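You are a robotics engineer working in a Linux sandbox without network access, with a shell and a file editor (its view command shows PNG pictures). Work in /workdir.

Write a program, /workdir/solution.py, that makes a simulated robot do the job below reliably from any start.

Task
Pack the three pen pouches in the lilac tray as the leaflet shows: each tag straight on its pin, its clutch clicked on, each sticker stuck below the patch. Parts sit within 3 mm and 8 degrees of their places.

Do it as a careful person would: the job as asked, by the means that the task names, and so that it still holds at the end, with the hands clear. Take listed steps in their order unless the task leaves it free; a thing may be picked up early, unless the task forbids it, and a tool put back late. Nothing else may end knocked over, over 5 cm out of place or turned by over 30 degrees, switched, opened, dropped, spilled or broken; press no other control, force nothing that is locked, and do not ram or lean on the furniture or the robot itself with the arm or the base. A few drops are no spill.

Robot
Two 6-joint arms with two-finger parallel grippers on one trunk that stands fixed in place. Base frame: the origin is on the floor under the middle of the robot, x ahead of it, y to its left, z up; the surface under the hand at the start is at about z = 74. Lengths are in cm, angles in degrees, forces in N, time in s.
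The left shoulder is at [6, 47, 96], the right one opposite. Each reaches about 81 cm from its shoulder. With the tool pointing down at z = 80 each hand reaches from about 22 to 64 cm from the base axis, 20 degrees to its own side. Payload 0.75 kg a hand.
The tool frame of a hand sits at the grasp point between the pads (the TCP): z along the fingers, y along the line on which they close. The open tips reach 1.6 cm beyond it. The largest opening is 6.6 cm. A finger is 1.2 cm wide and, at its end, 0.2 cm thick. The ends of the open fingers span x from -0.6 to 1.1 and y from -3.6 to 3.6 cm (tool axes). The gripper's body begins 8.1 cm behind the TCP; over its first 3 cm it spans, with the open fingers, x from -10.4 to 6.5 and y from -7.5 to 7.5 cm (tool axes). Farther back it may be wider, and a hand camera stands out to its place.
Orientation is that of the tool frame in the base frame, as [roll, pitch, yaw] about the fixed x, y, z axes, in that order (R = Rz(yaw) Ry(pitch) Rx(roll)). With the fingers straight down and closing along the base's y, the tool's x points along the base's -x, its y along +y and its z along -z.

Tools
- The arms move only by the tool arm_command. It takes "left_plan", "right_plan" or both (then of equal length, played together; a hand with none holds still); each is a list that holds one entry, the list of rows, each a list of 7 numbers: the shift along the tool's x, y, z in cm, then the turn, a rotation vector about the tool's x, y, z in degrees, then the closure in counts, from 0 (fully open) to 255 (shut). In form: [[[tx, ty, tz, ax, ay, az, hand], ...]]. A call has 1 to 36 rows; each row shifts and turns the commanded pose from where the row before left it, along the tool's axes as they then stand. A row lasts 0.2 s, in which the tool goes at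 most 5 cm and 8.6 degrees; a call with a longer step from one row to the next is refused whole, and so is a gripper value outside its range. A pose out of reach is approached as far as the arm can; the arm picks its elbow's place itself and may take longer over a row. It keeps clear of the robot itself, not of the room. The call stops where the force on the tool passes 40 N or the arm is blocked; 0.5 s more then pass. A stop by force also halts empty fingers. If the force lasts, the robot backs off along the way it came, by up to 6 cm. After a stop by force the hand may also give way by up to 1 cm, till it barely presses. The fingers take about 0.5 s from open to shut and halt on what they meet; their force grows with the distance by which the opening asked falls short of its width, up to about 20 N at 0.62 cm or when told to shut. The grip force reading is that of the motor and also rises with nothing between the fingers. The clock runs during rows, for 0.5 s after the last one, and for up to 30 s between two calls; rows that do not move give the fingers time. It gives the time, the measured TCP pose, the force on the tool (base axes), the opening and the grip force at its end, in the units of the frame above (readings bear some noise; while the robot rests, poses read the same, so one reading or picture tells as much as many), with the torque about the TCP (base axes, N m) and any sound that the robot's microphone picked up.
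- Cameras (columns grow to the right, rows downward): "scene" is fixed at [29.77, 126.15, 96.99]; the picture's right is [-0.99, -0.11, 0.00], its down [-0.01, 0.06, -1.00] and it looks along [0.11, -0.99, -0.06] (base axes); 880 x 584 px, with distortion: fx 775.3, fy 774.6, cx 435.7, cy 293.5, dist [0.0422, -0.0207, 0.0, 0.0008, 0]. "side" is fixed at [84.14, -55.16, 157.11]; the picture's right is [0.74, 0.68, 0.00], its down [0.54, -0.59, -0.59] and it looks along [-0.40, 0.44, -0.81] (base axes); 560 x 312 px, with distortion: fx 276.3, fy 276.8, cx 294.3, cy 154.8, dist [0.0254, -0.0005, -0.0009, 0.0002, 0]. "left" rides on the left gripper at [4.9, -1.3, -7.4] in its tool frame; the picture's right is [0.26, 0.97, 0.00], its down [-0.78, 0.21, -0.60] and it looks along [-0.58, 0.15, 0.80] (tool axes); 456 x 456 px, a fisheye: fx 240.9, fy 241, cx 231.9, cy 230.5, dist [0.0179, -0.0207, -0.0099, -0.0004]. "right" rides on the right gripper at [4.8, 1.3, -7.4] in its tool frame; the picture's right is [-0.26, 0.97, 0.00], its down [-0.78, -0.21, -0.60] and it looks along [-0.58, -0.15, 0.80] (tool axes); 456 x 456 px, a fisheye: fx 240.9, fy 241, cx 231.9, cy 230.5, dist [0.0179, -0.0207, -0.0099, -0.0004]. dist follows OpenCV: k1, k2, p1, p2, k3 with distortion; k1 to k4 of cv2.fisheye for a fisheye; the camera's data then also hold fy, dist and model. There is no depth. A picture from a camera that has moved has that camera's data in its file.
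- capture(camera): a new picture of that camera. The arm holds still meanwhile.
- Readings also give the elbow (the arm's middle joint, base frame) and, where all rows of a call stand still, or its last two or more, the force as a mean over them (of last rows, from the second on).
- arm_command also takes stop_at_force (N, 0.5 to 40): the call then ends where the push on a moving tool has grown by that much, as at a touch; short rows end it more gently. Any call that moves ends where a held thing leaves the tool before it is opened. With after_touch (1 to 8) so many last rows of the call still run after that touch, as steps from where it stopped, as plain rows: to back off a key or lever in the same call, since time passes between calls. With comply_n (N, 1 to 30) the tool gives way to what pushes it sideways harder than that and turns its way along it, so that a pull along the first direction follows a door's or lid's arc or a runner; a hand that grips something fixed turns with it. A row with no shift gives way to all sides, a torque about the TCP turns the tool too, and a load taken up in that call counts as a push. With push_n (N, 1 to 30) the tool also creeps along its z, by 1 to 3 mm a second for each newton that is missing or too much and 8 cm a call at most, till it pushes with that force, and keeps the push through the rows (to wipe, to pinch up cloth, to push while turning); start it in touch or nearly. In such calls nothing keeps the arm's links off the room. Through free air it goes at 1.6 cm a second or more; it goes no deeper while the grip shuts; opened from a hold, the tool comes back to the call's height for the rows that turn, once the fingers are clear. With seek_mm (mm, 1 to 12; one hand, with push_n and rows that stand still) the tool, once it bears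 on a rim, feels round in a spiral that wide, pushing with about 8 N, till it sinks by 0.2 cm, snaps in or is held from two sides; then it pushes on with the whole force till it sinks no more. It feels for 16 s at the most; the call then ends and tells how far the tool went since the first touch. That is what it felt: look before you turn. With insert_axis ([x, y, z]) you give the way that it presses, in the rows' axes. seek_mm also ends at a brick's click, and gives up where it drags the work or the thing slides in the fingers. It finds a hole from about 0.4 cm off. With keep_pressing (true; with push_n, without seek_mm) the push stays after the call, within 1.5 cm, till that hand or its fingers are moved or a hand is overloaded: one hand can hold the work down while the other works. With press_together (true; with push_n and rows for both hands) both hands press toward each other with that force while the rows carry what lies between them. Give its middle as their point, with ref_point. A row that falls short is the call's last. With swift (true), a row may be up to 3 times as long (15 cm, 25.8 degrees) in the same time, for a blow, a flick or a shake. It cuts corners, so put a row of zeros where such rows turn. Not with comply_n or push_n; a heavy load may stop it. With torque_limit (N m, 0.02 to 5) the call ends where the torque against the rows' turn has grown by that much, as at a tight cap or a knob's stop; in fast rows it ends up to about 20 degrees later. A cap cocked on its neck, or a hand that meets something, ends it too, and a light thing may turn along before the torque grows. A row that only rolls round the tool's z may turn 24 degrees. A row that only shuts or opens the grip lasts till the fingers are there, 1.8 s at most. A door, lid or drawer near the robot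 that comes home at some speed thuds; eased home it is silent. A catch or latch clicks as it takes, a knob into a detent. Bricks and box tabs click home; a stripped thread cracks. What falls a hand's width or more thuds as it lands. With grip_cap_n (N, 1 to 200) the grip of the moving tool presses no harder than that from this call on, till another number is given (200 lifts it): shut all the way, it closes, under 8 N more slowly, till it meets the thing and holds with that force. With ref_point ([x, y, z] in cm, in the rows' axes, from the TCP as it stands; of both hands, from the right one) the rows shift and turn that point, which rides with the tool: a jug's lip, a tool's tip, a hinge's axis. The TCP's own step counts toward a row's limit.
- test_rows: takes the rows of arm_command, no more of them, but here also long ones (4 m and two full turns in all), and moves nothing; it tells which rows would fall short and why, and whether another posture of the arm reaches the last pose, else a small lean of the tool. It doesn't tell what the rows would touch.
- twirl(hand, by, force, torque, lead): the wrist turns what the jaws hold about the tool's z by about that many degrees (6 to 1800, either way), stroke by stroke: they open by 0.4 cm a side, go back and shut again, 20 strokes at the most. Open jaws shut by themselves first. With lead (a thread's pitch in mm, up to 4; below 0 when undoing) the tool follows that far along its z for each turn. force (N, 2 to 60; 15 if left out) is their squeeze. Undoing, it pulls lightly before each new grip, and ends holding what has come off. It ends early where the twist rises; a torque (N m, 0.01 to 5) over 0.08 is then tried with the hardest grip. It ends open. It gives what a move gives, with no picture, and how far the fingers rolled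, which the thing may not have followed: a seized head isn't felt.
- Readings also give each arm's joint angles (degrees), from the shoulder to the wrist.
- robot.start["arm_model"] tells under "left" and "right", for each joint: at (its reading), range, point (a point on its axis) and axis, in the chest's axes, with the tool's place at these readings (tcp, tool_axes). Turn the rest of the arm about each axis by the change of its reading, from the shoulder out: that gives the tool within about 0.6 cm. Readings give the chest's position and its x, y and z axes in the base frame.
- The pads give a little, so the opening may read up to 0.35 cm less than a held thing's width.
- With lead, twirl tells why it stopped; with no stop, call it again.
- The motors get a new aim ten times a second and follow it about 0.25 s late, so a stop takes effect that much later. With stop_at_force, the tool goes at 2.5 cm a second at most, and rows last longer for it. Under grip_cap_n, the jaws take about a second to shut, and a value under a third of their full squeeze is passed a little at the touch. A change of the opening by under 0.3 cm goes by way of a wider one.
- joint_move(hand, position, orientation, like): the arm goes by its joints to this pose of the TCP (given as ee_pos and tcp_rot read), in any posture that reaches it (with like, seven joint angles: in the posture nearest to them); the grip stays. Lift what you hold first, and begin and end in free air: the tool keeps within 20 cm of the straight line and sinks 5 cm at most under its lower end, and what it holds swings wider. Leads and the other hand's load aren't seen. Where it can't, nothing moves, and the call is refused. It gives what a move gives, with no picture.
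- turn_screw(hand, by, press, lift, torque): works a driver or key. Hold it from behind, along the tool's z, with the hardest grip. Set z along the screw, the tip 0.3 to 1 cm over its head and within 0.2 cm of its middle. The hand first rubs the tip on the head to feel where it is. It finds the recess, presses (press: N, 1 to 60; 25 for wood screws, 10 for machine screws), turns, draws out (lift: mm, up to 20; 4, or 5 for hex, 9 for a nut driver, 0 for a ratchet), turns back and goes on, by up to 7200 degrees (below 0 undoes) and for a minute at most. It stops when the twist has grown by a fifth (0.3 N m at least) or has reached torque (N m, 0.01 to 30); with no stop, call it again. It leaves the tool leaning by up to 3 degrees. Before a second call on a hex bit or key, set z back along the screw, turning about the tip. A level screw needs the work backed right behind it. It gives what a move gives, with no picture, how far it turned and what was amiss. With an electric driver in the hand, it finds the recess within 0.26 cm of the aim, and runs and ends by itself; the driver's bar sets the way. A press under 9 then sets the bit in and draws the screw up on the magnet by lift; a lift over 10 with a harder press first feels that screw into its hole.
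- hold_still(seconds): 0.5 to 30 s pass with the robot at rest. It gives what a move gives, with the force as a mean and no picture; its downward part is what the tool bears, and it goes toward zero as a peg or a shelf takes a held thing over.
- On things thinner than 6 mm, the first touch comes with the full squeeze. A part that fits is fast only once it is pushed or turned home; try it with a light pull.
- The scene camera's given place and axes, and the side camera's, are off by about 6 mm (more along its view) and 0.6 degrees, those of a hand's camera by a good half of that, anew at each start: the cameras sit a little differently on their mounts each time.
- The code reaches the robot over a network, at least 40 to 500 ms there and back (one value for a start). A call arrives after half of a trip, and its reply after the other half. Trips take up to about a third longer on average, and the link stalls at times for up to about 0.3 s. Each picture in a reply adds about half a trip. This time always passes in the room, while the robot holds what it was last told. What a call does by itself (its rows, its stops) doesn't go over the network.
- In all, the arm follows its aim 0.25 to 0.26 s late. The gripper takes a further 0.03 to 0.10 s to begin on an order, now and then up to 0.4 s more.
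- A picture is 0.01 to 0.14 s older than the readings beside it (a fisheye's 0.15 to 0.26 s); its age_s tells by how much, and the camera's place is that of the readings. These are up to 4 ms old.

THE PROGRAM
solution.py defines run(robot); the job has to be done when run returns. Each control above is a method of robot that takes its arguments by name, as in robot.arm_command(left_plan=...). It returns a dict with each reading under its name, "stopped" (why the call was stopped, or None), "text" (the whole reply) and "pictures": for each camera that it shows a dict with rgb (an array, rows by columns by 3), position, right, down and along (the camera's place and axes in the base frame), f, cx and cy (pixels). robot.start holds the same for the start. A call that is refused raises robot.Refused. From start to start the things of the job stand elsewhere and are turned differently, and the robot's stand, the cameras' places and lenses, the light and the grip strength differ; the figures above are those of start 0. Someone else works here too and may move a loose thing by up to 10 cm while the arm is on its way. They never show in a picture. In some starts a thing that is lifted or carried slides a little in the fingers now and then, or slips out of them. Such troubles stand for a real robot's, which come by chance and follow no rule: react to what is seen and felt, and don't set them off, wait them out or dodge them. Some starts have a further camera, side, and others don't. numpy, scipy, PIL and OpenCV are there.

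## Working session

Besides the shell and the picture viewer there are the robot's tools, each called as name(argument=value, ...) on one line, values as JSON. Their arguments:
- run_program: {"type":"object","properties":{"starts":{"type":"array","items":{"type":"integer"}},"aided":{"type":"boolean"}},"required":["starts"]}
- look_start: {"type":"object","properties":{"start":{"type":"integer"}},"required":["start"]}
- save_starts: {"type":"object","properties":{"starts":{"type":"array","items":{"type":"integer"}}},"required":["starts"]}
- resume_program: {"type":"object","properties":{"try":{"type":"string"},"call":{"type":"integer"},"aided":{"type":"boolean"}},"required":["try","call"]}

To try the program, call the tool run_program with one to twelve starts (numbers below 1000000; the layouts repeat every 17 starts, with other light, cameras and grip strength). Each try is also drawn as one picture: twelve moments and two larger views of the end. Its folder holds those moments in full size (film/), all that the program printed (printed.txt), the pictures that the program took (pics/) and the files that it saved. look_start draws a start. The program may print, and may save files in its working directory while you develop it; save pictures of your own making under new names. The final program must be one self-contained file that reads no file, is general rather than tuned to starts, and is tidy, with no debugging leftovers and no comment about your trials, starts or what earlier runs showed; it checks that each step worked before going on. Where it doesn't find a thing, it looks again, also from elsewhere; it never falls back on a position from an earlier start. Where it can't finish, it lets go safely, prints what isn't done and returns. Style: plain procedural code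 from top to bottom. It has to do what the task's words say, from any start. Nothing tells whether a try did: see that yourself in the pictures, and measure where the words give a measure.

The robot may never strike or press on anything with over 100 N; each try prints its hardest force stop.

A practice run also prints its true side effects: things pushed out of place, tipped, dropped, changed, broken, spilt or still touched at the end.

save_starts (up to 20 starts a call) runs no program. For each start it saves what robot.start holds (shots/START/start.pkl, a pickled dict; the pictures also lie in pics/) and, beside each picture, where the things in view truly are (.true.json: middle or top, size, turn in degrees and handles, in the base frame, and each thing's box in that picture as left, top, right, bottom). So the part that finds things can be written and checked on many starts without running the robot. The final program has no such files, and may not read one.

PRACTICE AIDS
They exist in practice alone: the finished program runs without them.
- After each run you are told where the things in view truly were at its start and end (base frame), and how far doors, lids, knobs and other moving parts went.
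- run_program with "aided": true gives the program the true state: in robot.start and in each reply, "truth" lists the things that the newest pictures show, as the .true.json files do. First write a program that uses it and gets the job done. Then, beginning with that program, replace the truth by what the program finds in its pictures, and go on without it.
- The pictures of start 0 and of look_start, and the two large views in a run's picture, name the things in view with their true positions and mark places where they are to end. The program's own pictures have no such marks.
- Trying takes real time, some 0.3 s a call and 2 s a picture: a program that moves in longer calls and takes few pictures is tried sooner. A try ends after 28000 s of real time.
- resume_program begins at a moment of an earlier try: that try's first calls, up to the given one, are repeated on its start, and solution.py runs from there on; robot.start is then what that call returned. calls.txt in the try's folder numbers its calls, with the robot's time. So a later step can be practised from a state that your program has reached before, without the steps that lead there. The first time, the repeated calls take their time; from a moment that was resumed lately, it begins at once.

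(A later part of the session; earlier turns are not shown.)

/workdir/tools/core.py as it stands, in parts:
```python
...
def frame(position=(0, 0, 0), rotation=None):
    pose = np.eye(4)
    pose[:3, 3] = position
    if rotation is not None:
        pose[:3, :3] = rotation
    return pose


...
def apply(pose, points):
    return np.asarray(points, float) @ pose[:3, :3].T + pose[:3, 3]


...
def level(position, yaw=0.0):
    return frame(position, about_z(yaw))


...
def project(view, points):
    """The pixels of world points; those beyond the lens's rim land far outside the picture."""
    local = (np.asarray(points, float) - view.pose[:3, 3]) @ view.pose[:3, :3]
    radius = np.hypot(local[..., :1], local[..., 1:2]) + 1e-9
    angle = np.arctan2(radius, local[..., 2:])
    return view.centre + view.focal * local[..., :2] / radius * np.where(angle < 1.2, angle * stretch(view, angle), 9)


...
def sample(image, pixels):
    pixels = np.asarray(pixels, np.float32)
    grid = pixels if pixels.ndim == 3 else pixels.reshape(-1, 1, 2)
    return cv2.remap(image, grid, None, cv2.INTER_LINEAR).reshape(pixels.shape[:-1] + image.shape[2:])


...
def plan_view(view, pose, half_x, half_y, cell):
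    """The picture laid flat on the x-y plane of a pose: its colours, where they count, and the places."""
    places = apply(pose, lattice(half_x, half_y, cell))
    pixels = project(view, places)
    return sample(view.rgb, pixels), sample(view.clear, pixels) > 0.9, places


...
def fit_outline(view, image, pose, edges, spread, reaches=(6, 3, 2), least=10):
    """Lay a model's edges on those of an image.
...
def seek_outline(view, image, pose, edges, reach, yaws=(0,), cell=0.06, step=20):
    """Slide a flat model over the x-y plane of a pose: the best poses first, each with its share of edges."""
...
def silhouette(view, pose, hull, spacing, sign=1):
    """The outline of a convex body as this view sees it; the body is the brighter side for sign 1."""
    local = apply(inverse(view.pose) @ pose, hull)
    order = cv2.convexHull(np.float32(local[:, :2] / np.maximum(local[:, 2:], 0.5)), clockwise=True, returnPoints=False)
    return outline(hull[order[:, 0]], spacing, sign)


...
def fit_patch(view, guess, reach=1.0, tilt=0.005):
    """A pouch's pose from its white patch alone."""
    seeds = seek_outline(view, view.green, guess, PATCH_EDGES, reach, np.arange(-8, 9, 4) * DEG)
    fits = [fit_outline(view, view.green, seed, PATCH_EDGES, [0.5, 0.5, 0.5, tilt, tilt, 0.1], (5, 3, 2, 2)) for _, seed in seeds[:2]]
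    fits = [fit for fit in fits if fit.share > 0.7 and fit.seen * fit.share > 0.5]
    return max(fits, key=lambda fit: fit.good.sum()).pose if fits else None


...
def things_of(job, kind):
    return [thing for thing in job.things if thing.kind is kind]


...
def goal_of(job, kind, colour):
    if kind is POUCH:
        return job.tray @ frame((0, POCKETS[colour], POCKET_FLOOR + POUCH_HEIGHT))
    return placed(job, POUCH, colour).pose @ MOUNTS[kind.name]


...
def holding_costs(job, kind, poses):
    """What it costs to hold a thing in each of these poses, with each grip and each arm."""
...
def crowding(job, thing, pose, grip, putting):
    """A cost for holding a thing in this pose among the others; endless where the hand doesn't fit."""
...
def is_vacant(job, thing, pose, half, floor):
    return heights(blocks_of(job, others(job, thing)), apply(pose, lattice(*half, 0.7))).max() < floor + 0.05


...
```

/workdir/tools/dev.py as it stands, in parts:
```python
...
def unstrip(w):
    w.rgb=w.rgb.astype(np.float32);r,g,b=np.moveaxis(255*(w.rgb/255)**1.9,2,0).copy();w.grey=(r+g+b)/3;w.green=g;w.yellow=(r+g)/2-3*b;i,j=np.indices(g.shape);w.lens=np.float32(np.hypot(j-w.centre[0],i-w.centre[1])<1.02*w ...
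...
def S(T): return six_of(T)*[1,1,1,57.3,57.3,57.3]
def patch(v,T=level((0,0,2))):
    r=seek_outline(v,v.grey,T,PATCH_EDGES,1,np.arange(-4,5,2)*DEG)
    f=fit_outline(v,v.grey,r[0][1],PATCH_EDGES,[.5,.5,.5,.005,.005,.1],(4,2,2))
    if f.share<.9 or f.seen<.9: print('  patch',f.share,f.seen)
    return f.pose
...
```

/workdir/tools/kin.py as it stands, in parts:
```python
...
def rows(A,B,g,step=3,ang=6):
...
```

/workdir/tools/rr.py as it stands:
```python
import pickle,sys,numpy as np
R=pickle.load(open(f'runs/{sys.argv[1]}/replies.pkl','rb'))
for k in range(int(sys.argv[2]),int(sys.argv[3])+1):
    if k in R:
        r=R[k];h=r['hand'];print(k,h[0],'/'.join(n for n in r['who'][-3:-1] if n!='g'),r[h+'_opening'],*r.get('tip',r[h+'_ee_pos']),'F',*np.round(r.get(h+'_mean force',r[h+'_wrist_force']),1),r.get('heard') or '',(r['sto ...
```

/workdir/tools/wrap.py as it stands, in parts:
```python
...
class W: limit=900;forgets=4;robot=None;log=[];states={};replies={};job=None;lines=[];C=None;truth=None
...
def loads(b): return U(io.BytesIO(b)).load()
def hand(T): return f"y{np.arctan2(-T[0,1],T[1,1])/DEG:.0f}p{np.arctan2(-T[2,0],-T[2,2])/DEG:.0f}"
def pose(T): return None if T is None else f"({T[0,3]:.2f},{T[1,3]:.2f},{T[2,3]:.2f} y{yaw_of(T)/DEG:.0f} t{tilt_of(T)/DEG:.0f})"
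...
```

View /workdir/v/a.png

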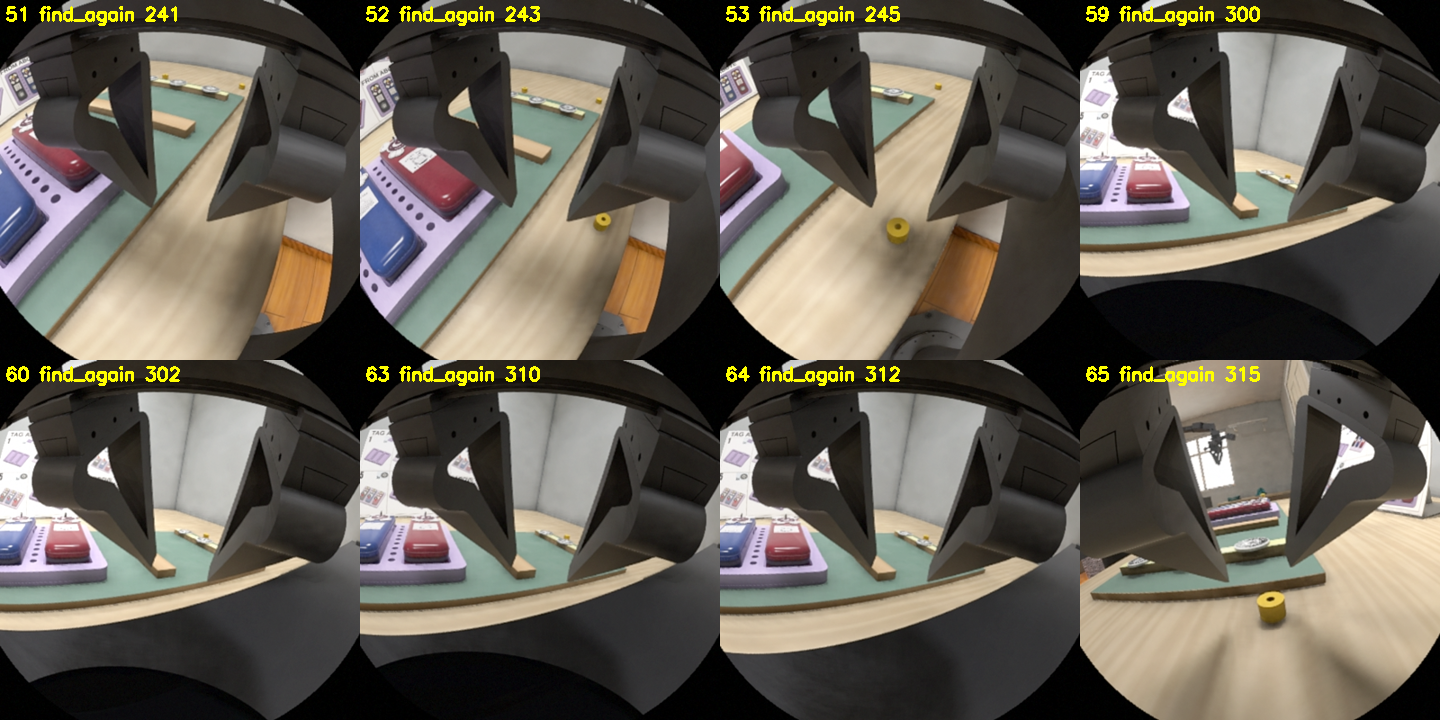

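```bash
cd /workdir && awk '$1<=125' runs/044_start44/trace.txt | cut -c1-200; cat > tools/st.py <<'E'
import wrap
from wrap import *
def state(run,call):
    W.robot=SimpleNamespace();S=pickle.load(open(f'/workdir/runs/{run}/states.pkl','rb'));job,kind,C=loads(S[call]);return job
def log(run):
    W.robot=SimpleNamespace();L=pickle.load(open(f'/workdir/runs/{run}/log.pkl','rb'));return L
def vj(L,k,arms=None):
    n,v,p=L[k];j=loads(p['job']);j.arms=arms;return unstrip(copy.copy(v)),j,p
def tru(p,name=''): return [(t['name'],np.round(np.array(t['centre'])-p['C'],2),t['yaw']+90,t['tilt']) for t in p['truth'] or [] if name in t['name']]
E
cd tools; python3 - <<'E'
from st import *
job=state('044_start44',123)
for t in job.things:
    if t.kind is POUCH: print(t.colour,pose(t.pose),t.home,t.failures)
for t in things_of(job,POUCH):
    if t.home: continue
    c=holding_costs(job,POUCH,t.pose[None])[0];print(t.colour,np.isfinite(c).sum(axis=0),c.min(axis=0))
    for g,a in np.argwhere(np.isfinite(c))[::3]: print('  ',a,hand(t.pose@POUCH.grips[g]),POUCH.grips[g][0,3],round(c[g,a],1),round(crowding(job,t,t.pose,POUCH.grips[g],0),1),end=';')
    print()
    g=goal_of(job,POUCH,t.colour);print(is_vacant(job,t,g,(7.7,2.1),POCKET_FLOOR),holding_costs(job,POUCH,g[None])[0].min(axis=0))
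E
```

```text
21 cal right 8 [ 0.2 -0.3  0.2 -1.2 -0.5 -0.2 -0.   0.1 -0.2] True
38 cal left 8 [-0.5  0.1 -0.3  3.4  2.4  0.3  0.1 -0.  -0.3] True
59 search c(-15,1) red(7,28) blue(-13,23) black(9,47) t(6,-19) t(-7,-19) t(-1,-19) c(12,-29) c(-1,-42) s(-1,-34) s(6,-34) s(-7,-34)
59 MOVE pouch right 2 (6.92,28.24,1.71 y-152 t0) y-152p-20 > red y-0p-20
62  seen v26 True (6.91,28.27,1.68 y-153 t0) T(6.9,28.3,0.5 y-153 t0)
67  home True [0.06 0.08 0.07] 4c drag 3.7
69  reached True [0.05 0.1  0.01] F -0.2
71  picked (0.12,0.00,-0.01 y0 t0) 5.1
74  held v27 (-0.80,-0.01,-0.02 y-180 t4) (1.64,-11.79,5.25 y-180 t4) T(2.5,-11.8,4.1 y0 t1)
74  tray (0.02,0.00,0.04 y0 t0)
77  home True [0.08 0.03 0.3 ] 2c drag 2.3
80  lowered False [0.17 0.03 1.25] [-3.93  0.28  9.13]
83  held v28 (0.01,0.00,-0.00 y-0 t0) (1.11,-11.87,4.72 y180 t3) T(1.9,-11.9,3.5 y0 t0)
83  tray (0.04,0.02,0.05 y0 t0)
86  home True [-0.09  0.04  0.25] 2c drag 2.6
89  lowered False [0.04 0.01 1.13] [-4.65 -0.27  6.  ]
92  held v29 (0.00,-0.00,-0.02 y-0 t0) (1.20,-11.76,4.81 y-180 t4) T(2.0,-11.7,3.6 y0 t0)
92  tray (0.04,-0.02,0.05 y0 t0)
101  home True [0.15 0.   0.22] 8c drag 3.0
105  lowered False [ 0.19 -0.04  0.8 ] [-0.12  0.93  8.47]
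108  held v30 (-0.73,0.01,-0.26 y-180 t4) (1.91,-11.94,4.59 y-0 t5) T(2.0,-11.9,3.4 y0 t4)
108  tray (0.04,-0.01,0.05 y0 t0)
114  home True [ 0.11 -0.02  0.23] 5c drag 2.9
119  lowered True [-0.03  0.03  0.11] [-3.41  0.2   4.37]
123  tray (0.05,-0.00,0.06 y0 t0)
123  CHECK v31 pouch red True (-0.03,-0.09,-0.02 y1 t0) T(0.0,-8.1,0.9 y0 t0)
123 MOVE pouch none
125 search red(0,-8) blue(-13,23) black(9,47)
125 MOVE pouch none
blue (-12.68,22.70,1.51 y35 t0) None 0
black (8.87,46.90,0.65 y-5 t0) None 0
red (0.02,-8.10,2.04 y1 t0) red 0
blue [71 63] [0.05 0.39]
   0 y35p-30 0.0 3.5 0.0;   1 y35p-20 0.0 0.9 0.0;   0 y35p0 0.0 0.1 0.0;   1 y35p10 0.0 1.0 0.0;   0 y35p30 0.0 1.1 0.0;   0 y-145p-20 0.0 1.5 0.0;   1 y-145p-10 0.0 1.0 0.0;   0 y-145p10 0.0 1.3 0.0;   1 y-145p20 0.0 0.6 0.0;   1 y-145p40 0.0 1.5 0.5;   0 y35p-20 -2.0 0.6 0.0;   1 y35p-10 -2.0 0.8 0.0;   0 y35p10 -2.0 0.2 0.0;   0 y35p30 -2.0 1.5 0.0;   0 y-145p-20 -2.0 1.5 0.0;   0 y-145p0 -2.0 1.4 0.0;   1 y-145p10 -2.0 0.5 0.0;   0 y-145p30 -2.0 1.8 0.4;   1 y35p-30 2.0 1.4 0.0;   0 y35p-10 2.0 0.4 0.0;   1 y35p0 2.0 0.7 0.0;   0 y35p20 2.0 0.3 0.0;   0 y35p40 2.0 2.7 0.8;   1 y-145p-20 2.0 1.8 0.0;   0 y-145p0 2.0 1.4 0.0;   1 y-145p10 2.0 0.5 0.0;   1 y-145p30 2.0 1.1 0.0;   1 y35p-30 -4.0 1.8 0.3;   0 y35p-10 -4.0 0.7 0.0;   1 y35p0 -4.0 1.5 0.0;   0 y35p20 -4.0 0.8 0.0;   0 y-145p-30 -4.0 2.8 0.0;   1 y-145p-10 -4.0 3.1 0.0;   0 y-145p10 -4.0 1.8 0.0;   1 y-145p20 -4.0 1.0 0.0;   0 y-145p40 -4.0 3.4 inf;   1 y35p-20 4.0 1.4 0.0;   0 y35p0 4.0 0.6 0.0;   1 y35p10 4.0 1.1 0.0;   0 y35p30 4.0 1.2 0.0;   0 y-145p-30 4.0 2.4 0.3;   1 y-145p-20 4.0 1.7 0.0;   0 y-145p0 4.0 1.8 0.0;   1 y-145p10 4.0 0.9 0.0;   1 y-145p30 4.0 1.5 0.0;
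False [0.08  inf]
black [ 0 57] [ inf 0.07]
   1 y-5p-10 0.0 0.2 0.4;   1 y-5p20 0.0 0.2 0.0;   1 y175p-30 0.0 1.9 0.0;   1 y175p0 0.0 1.2 0.0;   1 y-5p-10 -2.0 0.4 0.0;   1 y-5p20 -2.0 0.4 0.0;   1 y175p-30 -2.0 2.1 0.0;   1 y175p0 -2.0 1.4 0.0;   1 y-5p-10 2.0 1.6 inf;   1 y-5p20 2.0 0.3 0.0;   1 y175p-30 2.0 1.9 0.0;   1 y175p0 2.0 1.4 0.0;   1 y-5p-10 -4.0 0.7 0.0;   1 y-5p20 -4.0 0.8 0.0;   1 y175p-30 -4.0 2.6 0.0;   1 y175p0 -4.0 1.7 0.0;   1 y-5p0 4.0 0.6 inf;   1 y-5p30 4.0 1.1 0.0;   1 y175p-20 4.0 2.1 0.0;
False [0.11  inf]
```

```bash
cd /workdir && awk '$1>=208' runs/044_start44/trace.txt | cut -c1-150;  awk '$1>=243 && $1<=320' runs/044_start36/trace.txt | grep -E 'held|seen|CHECK|lowered|reached' | cut -c1-150; awk '$1>=55 && $1<=104' runs/044_start36/trace.txt | cut -c1-190;python3 tools/rr.py 044_start36 94 102
```

```text
208  patch (-0.11,-7.98,2.02 y0 t0)
208  CHECK v49 tag red True (0.09,-0.07,-0.06 y3 t0) T(4.9,-8.0,2.1 y3 t0)
208 MOVE sticker right 1 (5.78,-33.83,-0.48 y-0 t0) y-0p5 > red y0p5
211  seen v50 True (5.78,-33.61,-0.03 y-0 t0) T(5.8,-33.6,-0.2 y0 t0)
214  home True [-0.06 -0.01  0.08] 2c drag 3.5
218  reached True [ 0.01 -0.05 -0.03] F -0.1
220  picked (-0.03,0.00,0.04 y0 t0) 3.25
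222  held v51 (0.00,-0.02,-0.00 y0 t0) (-8.97,-5.88,4.51 y0 t0) T(-8.9,-5.9,4.3 y0 t1)
222  patch (-0.09,-8.02,2.04 y0 t0)
227  home True [0.01 0.03 0.28] 4c drag 4.0
230  held v52 (0.02,0.01,-0.01 y-10 t1) (-5.20,-8.05,2.73 y-10 t1) T(-5.2,-8.0,2.5 y-10 t0)
230  lowered False [-0.03 -0.    0.4 ] [1.62 1.87 3.71]
233  held v53 (0.03,0.01,-0.02 y-10 t1) (-9.23,-6.27,4.09 y-10 t0) T(-9.2,-6.3,3.9 y-10 t1)
233  patch (-0.09,-7.99,2.06 y0 t0)
238  home True [0.07 0.05 0.23] 4c drag 4.0
242  held v54 (-0.00,0.00,-0.00 y-0 t0) (-5.16,-8.03,2.54 y1 t0) T(-5.1,-8.0,2.4 y1 t0)
244  lowered True [ 0.05  0.04 -0.02] [-1.9   0.49  9.3 ]
251  home True [-0.13  0.02  0.13] 4c drag 4.0
259  patch (-0.03,-7.87,2.05 y-0 t0)
259  CHECK v55 sticker red True (0.05,-0.01,-0.04 y1 t0) T(-5.1,-7.9,2.1 y0 t0)
259 MOVE review none
262  patch (-0.04,-7.86,2.02 y0 t0)
262  CHECK v56 tag red True (0.07,-0.00,-0.06 y-0 t0) T(4.9,-7.8,2.1 y0 t0)
264  patch (-0.16,-7.91,1.88 y0 t0)
264  CHECK v57 sticker red True (0.05,0.01,-0.03 y0 t0) T(-5.1,-7.9,2.1 y0 t0)
243  CHECK v50 tag black True (0.10,0.02,-0.01 y-0 t0) T(4.8,7.8,2.1 y0 t0)
246  seen v51 True (5.80,-18.99,-0.29 y2 t0) T(5.8,-19.0,-0.3 y2 t0)
257  reached True [ 0.08  0.01 -0.35] F 2.0
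262  held v52 (0.00,0.01,0.03 y-0 t0) (2.70,-0.43,5.06 y-1 t0) T(2.7,-0.4,5.0 y0 t1)
272  held v53 (-0.01,-0.01,0.00 y-0 t0) (4.93,-0.40,2.80 y-0 t0) T(4.9,-0.4,2.8 y1 t1)
272  lowered True [ 0.02 -0.1   0.67] [-4.94 -3.01  3.98]
276  CHECK v54 tag blue True (0.10,0.02,-0.04 y4 t0) T(4.9,-0.3,2.1 y3 t0)
278  seen v55 True (-7.43,-19.00,-0.29 y3 t0) T(-7.4,-19.0,-0.3 y3 t0)
288  reached True [ 0.08 -0.07 -0.22] F 1.7
294  seen v56 True (-7.41,-19.01,-0.29 y3 t0) T(-7.4,-19.0,-0.3 y3 t0)
303  reached True [ 0.01 -0.01 -0.28] F 0.6
308  held v57 (0.04,0.10,-0.01 y0 t0) (4.83,-10.02,4.66 y1 t0) T(4.9,-10.0,4.5 y3 t2)
316  held v58 (-0.01,-0.00,0.00 y0 t0) (4.91,-8.42,2.81 y1 t0) T(4.9,-8.4,2.7 y3 t1)
316  lowered True [ 0.03 -0.04  0.66] [2.96 2.97 3.71]
320  CHECK v59 tag red True (0.13,-0.06,-0.05 y3 t0) T(4.8,-8.3,2.1 y4 t0)
55 search blue(12,25) red(-2,43) black(-11,26) c(-19,-10) t(-1,-15) t(6,-19) t(5,-15) c(9,-25) s(6,-34) t(-1,-19) c(-7,-43) t(-7,-19) s(-1,-34) s(-7,-34)
55 MOVE pouch left 12 (-2.30,42.52,0.90 y6 t0) y6p20 > (0.00,0.00,2.00 y0 t0) y-0p20
58  seen v26 True (-2.25,42.56,0.75 y7 t0) T(-2.2,42.6,-0.4 y6 t0)
61  home True [-0.14  0.08  0.06] 2c drag 3.9
63  reached True [-0.09  0.08  0.05] F -0.1
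65  picked (0.07,0.00,-0.04 y0 t0) 5.13
67  held v27 (-0.02,-0.00,-0.03 y0 t0) (2.20,4.72,6.82 y1 t1) T(2.3,4.8,5.7 y0 t1)
67  tray (-0.01,-0.01,-0.01 y-0 t0)
74  home True [-0.03  0.03 -0.21] 6c drag 3.0
80  lowered True [ 0.11 -0.13  0.05] [ 6.74 -8.4   6.88]
82 MOVE pouch right 4 (-0.01,-0.01,1.99 y-0 t0) y-0p40 > red y-0p40
85  seen v28 False (-0.61,-0.14,1.98 y180 t0) T(0.2,-0.1,0.9 y0 t0)
85  picked None 6.61
85 MOVE pouch right 12 (-0.61,-0.14,1.98 y180 t0) y-0p30 > (-3.20,-27.50,1.60 y180 t0) y-0p30
87  seen v29 False (0.12,-0.19,2.01 y-0 t0) T(0.2,-0.1,0.9 y0 t0)
87  picked None 6.61
87 MOVE pouch right 4 (0.12,-0.19,2.01 y-0 t0) y-0p40 > red y-0p40
89  seen v30 True (0.26,-0.18,1.98 y-0 t0) T(0.2,-0.1,0.9 y0 t0)
95  home True [-0.06 -0.05  0.04] 5c drag 3.7
97  reached True [-0.13 -0.23 -0.19] F 0.2
99  picked (0.03,0.00,0.09 y0 t0) 5.09
100   !! stopped in row 8 (right hand): the held thing left the tool; the commanded  None ['travel', 'go', 'follow']
102  FORGET pouch
104 search blue(12,25) black(-11,26) red(-0,-0)
104 MOVE pouch right 4 (-0.16,-0.06,2.31 y2 t0) y2p30 > red y-0p30
94 r home_in 6.61 -3.77 -0.15 2.01 F 0.7 2.8 3.3  
95 r home_in/sink_to 6.61 -3.81 -0.2 1.62 F 0.9 2.4 3.5  
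96 r reach_down/sink_to 6.61 -3.83 -0.29 1.03 F -1.3 -1.7 4.0  
97 r reach_down/sink_to 6.61 -3.88 -0.39 0.39 F -5.5 -7.9 3.9  
98 r pick 5.09 -3.78 -0.24 0.49 F -5.5 -7.3 3.5  
99 r rise/go 5.09 -3.52 -0.33 3.1 F 11.1 19.3 -6.7  
100 r travel/go 0.82 -2.27 -2.8 10.74 F -10.0 -14.3 0.3  stopped in row 8 (right hand): the held thing left the tool;
101 r carry_out/let_go 6.56 -2.53 -2.48 10.75 F -0.2 0.0 0.5  
102 r rise/go 6.56 -2.5 -1.82 13.58 F 0.4 0.8 -5.7  
```

```bash
cd /workdir/tools && cat > t26.py <<'E'
# pouch direction cues
from st import *
import glob
S=[]
for run in ['044_start36','044_start39','044_start44','044_start46','041_start19','041_start23']:
    L=log(run)
    for k in range(len(L)):
        v,j,p=vj(L,k)
        if L[k][0] not in('find_again','check','search') or any(t.kind is TAG and t.home for t in j.things): continue
        for n,c,yaw,tilt in tru(p,'pouch'):
            P=level(c+(0,0,1.12),yaw*DEG)
            d=np.linalg.norm(P[:3,3]-v.pose[:3,3])
            if tilt>3 or d>30 or sample(v.clear,project(v,apply(P,PATCH_MARKS))).mean()<.7: continue
            S.append((run,k,n.split()[0],strip2(v) if 0 else L[k][1],P,d,L[k][0]))
pickle.dump(S,open('/tmp/pouches.pkl','wb'));print(len(S))
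o=[]
for run,k,n,v,P,d,_ in [s for s in S if s[5]<20][::3][:36]:
    v=unstrip(copy.copy(v));c=project(v,apply(P,(PIN_AT,0,.45)));im=cv2.getRectSubPix(v.rgb,(50,50),tuple(map(float,c)))
    o.append(cv2.resize(im,None,fx=3,fy=3)[...,::-1])
while len(o)%9: o.append(o[0]*0)
cv2.imwrite('../v/a.png',np.vstack([np.hstack(o[i:i+9]) for i in range(0,len(o),9)]))
E
python3 t26.py
```

```text
121[ WARN:0@3.237] global loadsave.cpp:1063 imwrite_ Unsupported depth image for selected encoder is fallbacked to CV_8U.
```

View /workdir/v/a.png

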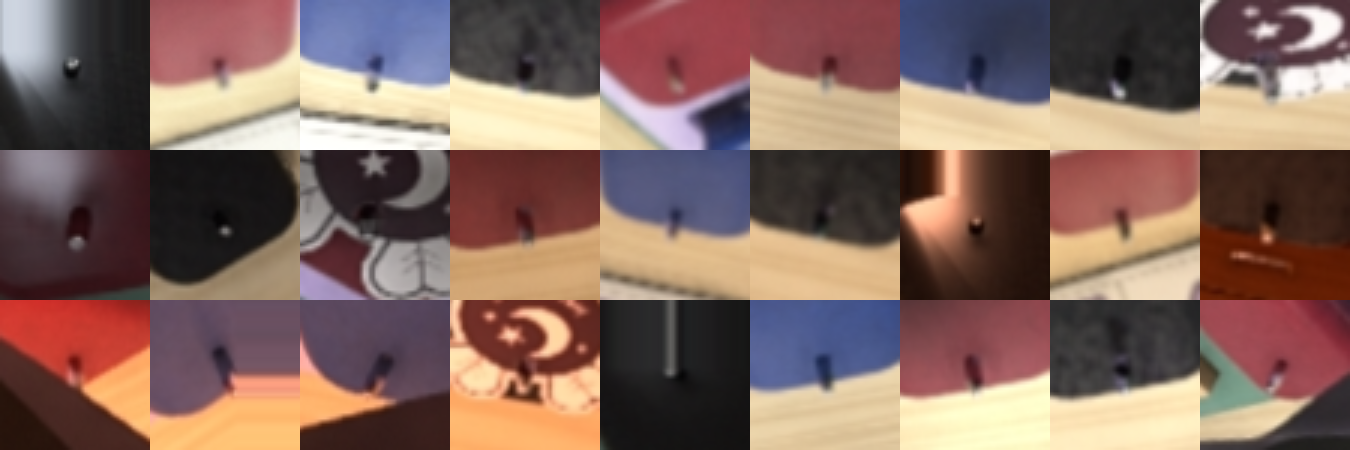

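```bash
cd /workdir/tools && cat > t27.py <<'E'
from st import *
S=pickle.load(open('/tmp/pouches.pkl','rb'));o=[]
for run,k,n,v,P,d,_ in sorted(S,key=lambda s:s[5])[::4][:30]:
    v=unstrip(copy.copy(v));Q=fit_patch(v,P)
    if Q is None: continue
    im=plan_view(v,Q@frame((PATCH_AT,0,0)),2,2,.03)[0][::-1,::-1,::-1].astype('uint8').copy();cv2.putText(im,f'{n} {d:.0f}',(2,12),0,.4,(0,255,0));o.append(im)
while len(o)%10: o.append(o[0]*0)
cv2.imwrite('../v/a.png',np.vstack([np.hstack(o[i:i+10]) for i in range(0,len(o),10)]))
E
python3 t27.py
```

```text
(no output)
```

View /workdir/v/a.png

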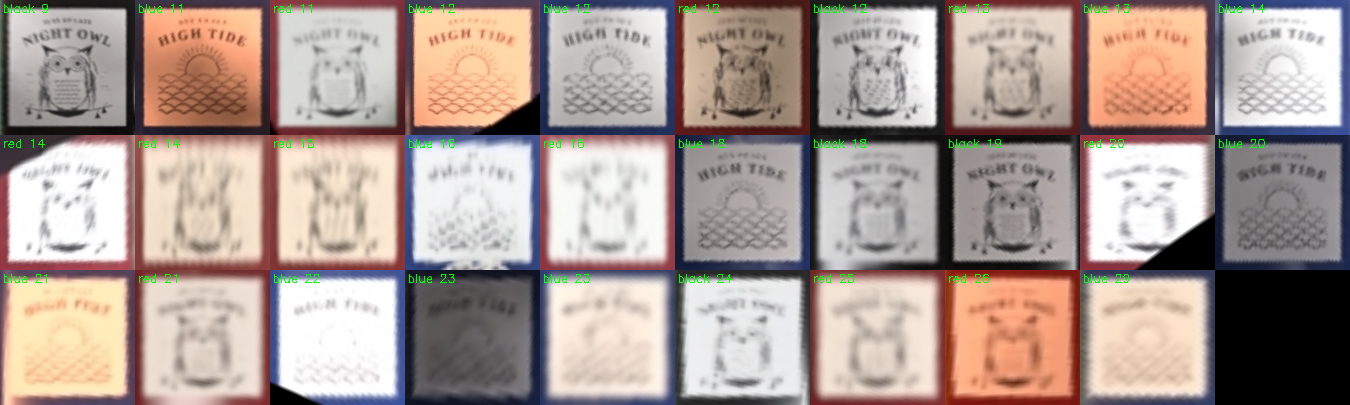

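```bash
cd /workdir/tools && cat > t28.py <<'E'
from st import *
S=pickle.load(open('/tmp/pouches.pkl','rb'));rows=[];M={}
def ridge(view,pose,a,b):
    y=np.linspace(-1.2,1.2,25)
    pix=project(view,apply(pose,[np.stack([PATCH_AT+a+o-0.1*y*y,y,0*y],1) for o in (0,b,-b)]))
    l=np.log(sample(view.green,pix)+5);ok=sample(view.clear,pix).min(axis=0)>.9
    return ((l[1]+l[2])/2-l[0])[ok].sum()/max(ok.sum(),1)
for run,k,n,v,P,d,w in S:
    v=unstrip(copy.copy(v));seeds=seek_outline(v,v.green,P,PATCH_EDGES,1.5,np.arange(-5,6,5)*DEG,.08)
    if not seeds: continue
    spread=[0.5,0.5,0.8,0.15,0.1,0.1];patch=fit_outline(v,v.green,seeds[0][1],PATCH_EDGES,spread,(4,3,2))
    if patch.share<.6 or patch.seen<.6: continue
    r=[]
    for turn in (0,180):
        p0=p=patch.pose@level((PATCH_AT,0,0),turn*DEG)@frame((-PATCH_AT,0,0))
        for reaches in((5,3),(3,2)):
            f=fit_outline(v,v.green,p,np.vstack([PATCH_EDGES,silhouette(v,p,POUCH_HULL,.3,-1)]),spread,reaches,5);p=f.pose
        r.append([f.good.sum()]+[ridge(v,p0,a,b) for a in(.9,1.0,1.1) for b in(.25,.32)])
    rows.append((n,d,w,np.subtract(*r)))
A=np.array([r[3] for r in rows]);print(len(A),(A<=0).sum(axis=0));print(np.percentile(A,[0,5,25,50,90],axis=0).round(3))
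for r in rows:
    if r[3][0]<6 or r[3][4]<.02: print(r[0],round(r[1]),r[2],r[3])
E
python3 t28.py
```

```text
120 [8 1 1 4 0 4 4]
[[-10.    -0.08  -0.05  -0.17   0.04  -0.25  -0.47]
 [ -1.     0.06   0.08   0.15   0.2    0.05   0.06]
 [ 13.     0.1    0.14   0.32   0.35   0.14   0.14]
 [ 23.     0.15   0.18   0.44   0.51   0.4    0.36]
 [ 41.1    0.31   0.38   0.56   0.82   0.72   0.6 ]]
black 18 search [5.   0.1  0.12 0.56 0.74 0.63 0.56]
red 14 find_again [-10.     0.06   0.11   0.12   0.16   0.1    0.08]
red 14 check [2.   0.05 0.08 0.39 0.54 0.51 0.45]
red 14 check [0.   0.07 0.08 0.37 0.59 0.54 0.47]
blue 14 check [-2.    0.27  0.3   0.34  0.35  0.14  0.14]
black 9 check [4.   0.17 0.17 0.52 0.88 0.79 0.6 ]
red 11 check [-7.    0.21  0.19  0.55  0.91  0.75  0.6 ]
blue 29 search [2.   0.21 0.25 0.33 0.33 0.08 0.1 ]
red 18 check [-2.    0.09  0.15  0.29  0.37  0.32  0.27]
red 18 find_again [5.   0.17 0.18 0.56 0.73 0.61 0.53]
red 14 check [-1.    0.1   0.11  0.41  0.61  0.56  0.49]
red 25 search [4.   0.08 0.12 0.34 0.46 0.4  0.35]
black 10 check [ 4.    0.19  0.21 -0.12  0.19 -0.25 -0.47]
black 13 find_again [1.   0.28 0.29 0.61 0.8  0.68 0.56]
blue 14 check [-1.    0.33  0.38  0.42  0.42  0.17  0.18]
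red 20 check [-1.    0.04  0.02  0.36  0.45  0.37  0.23]
```

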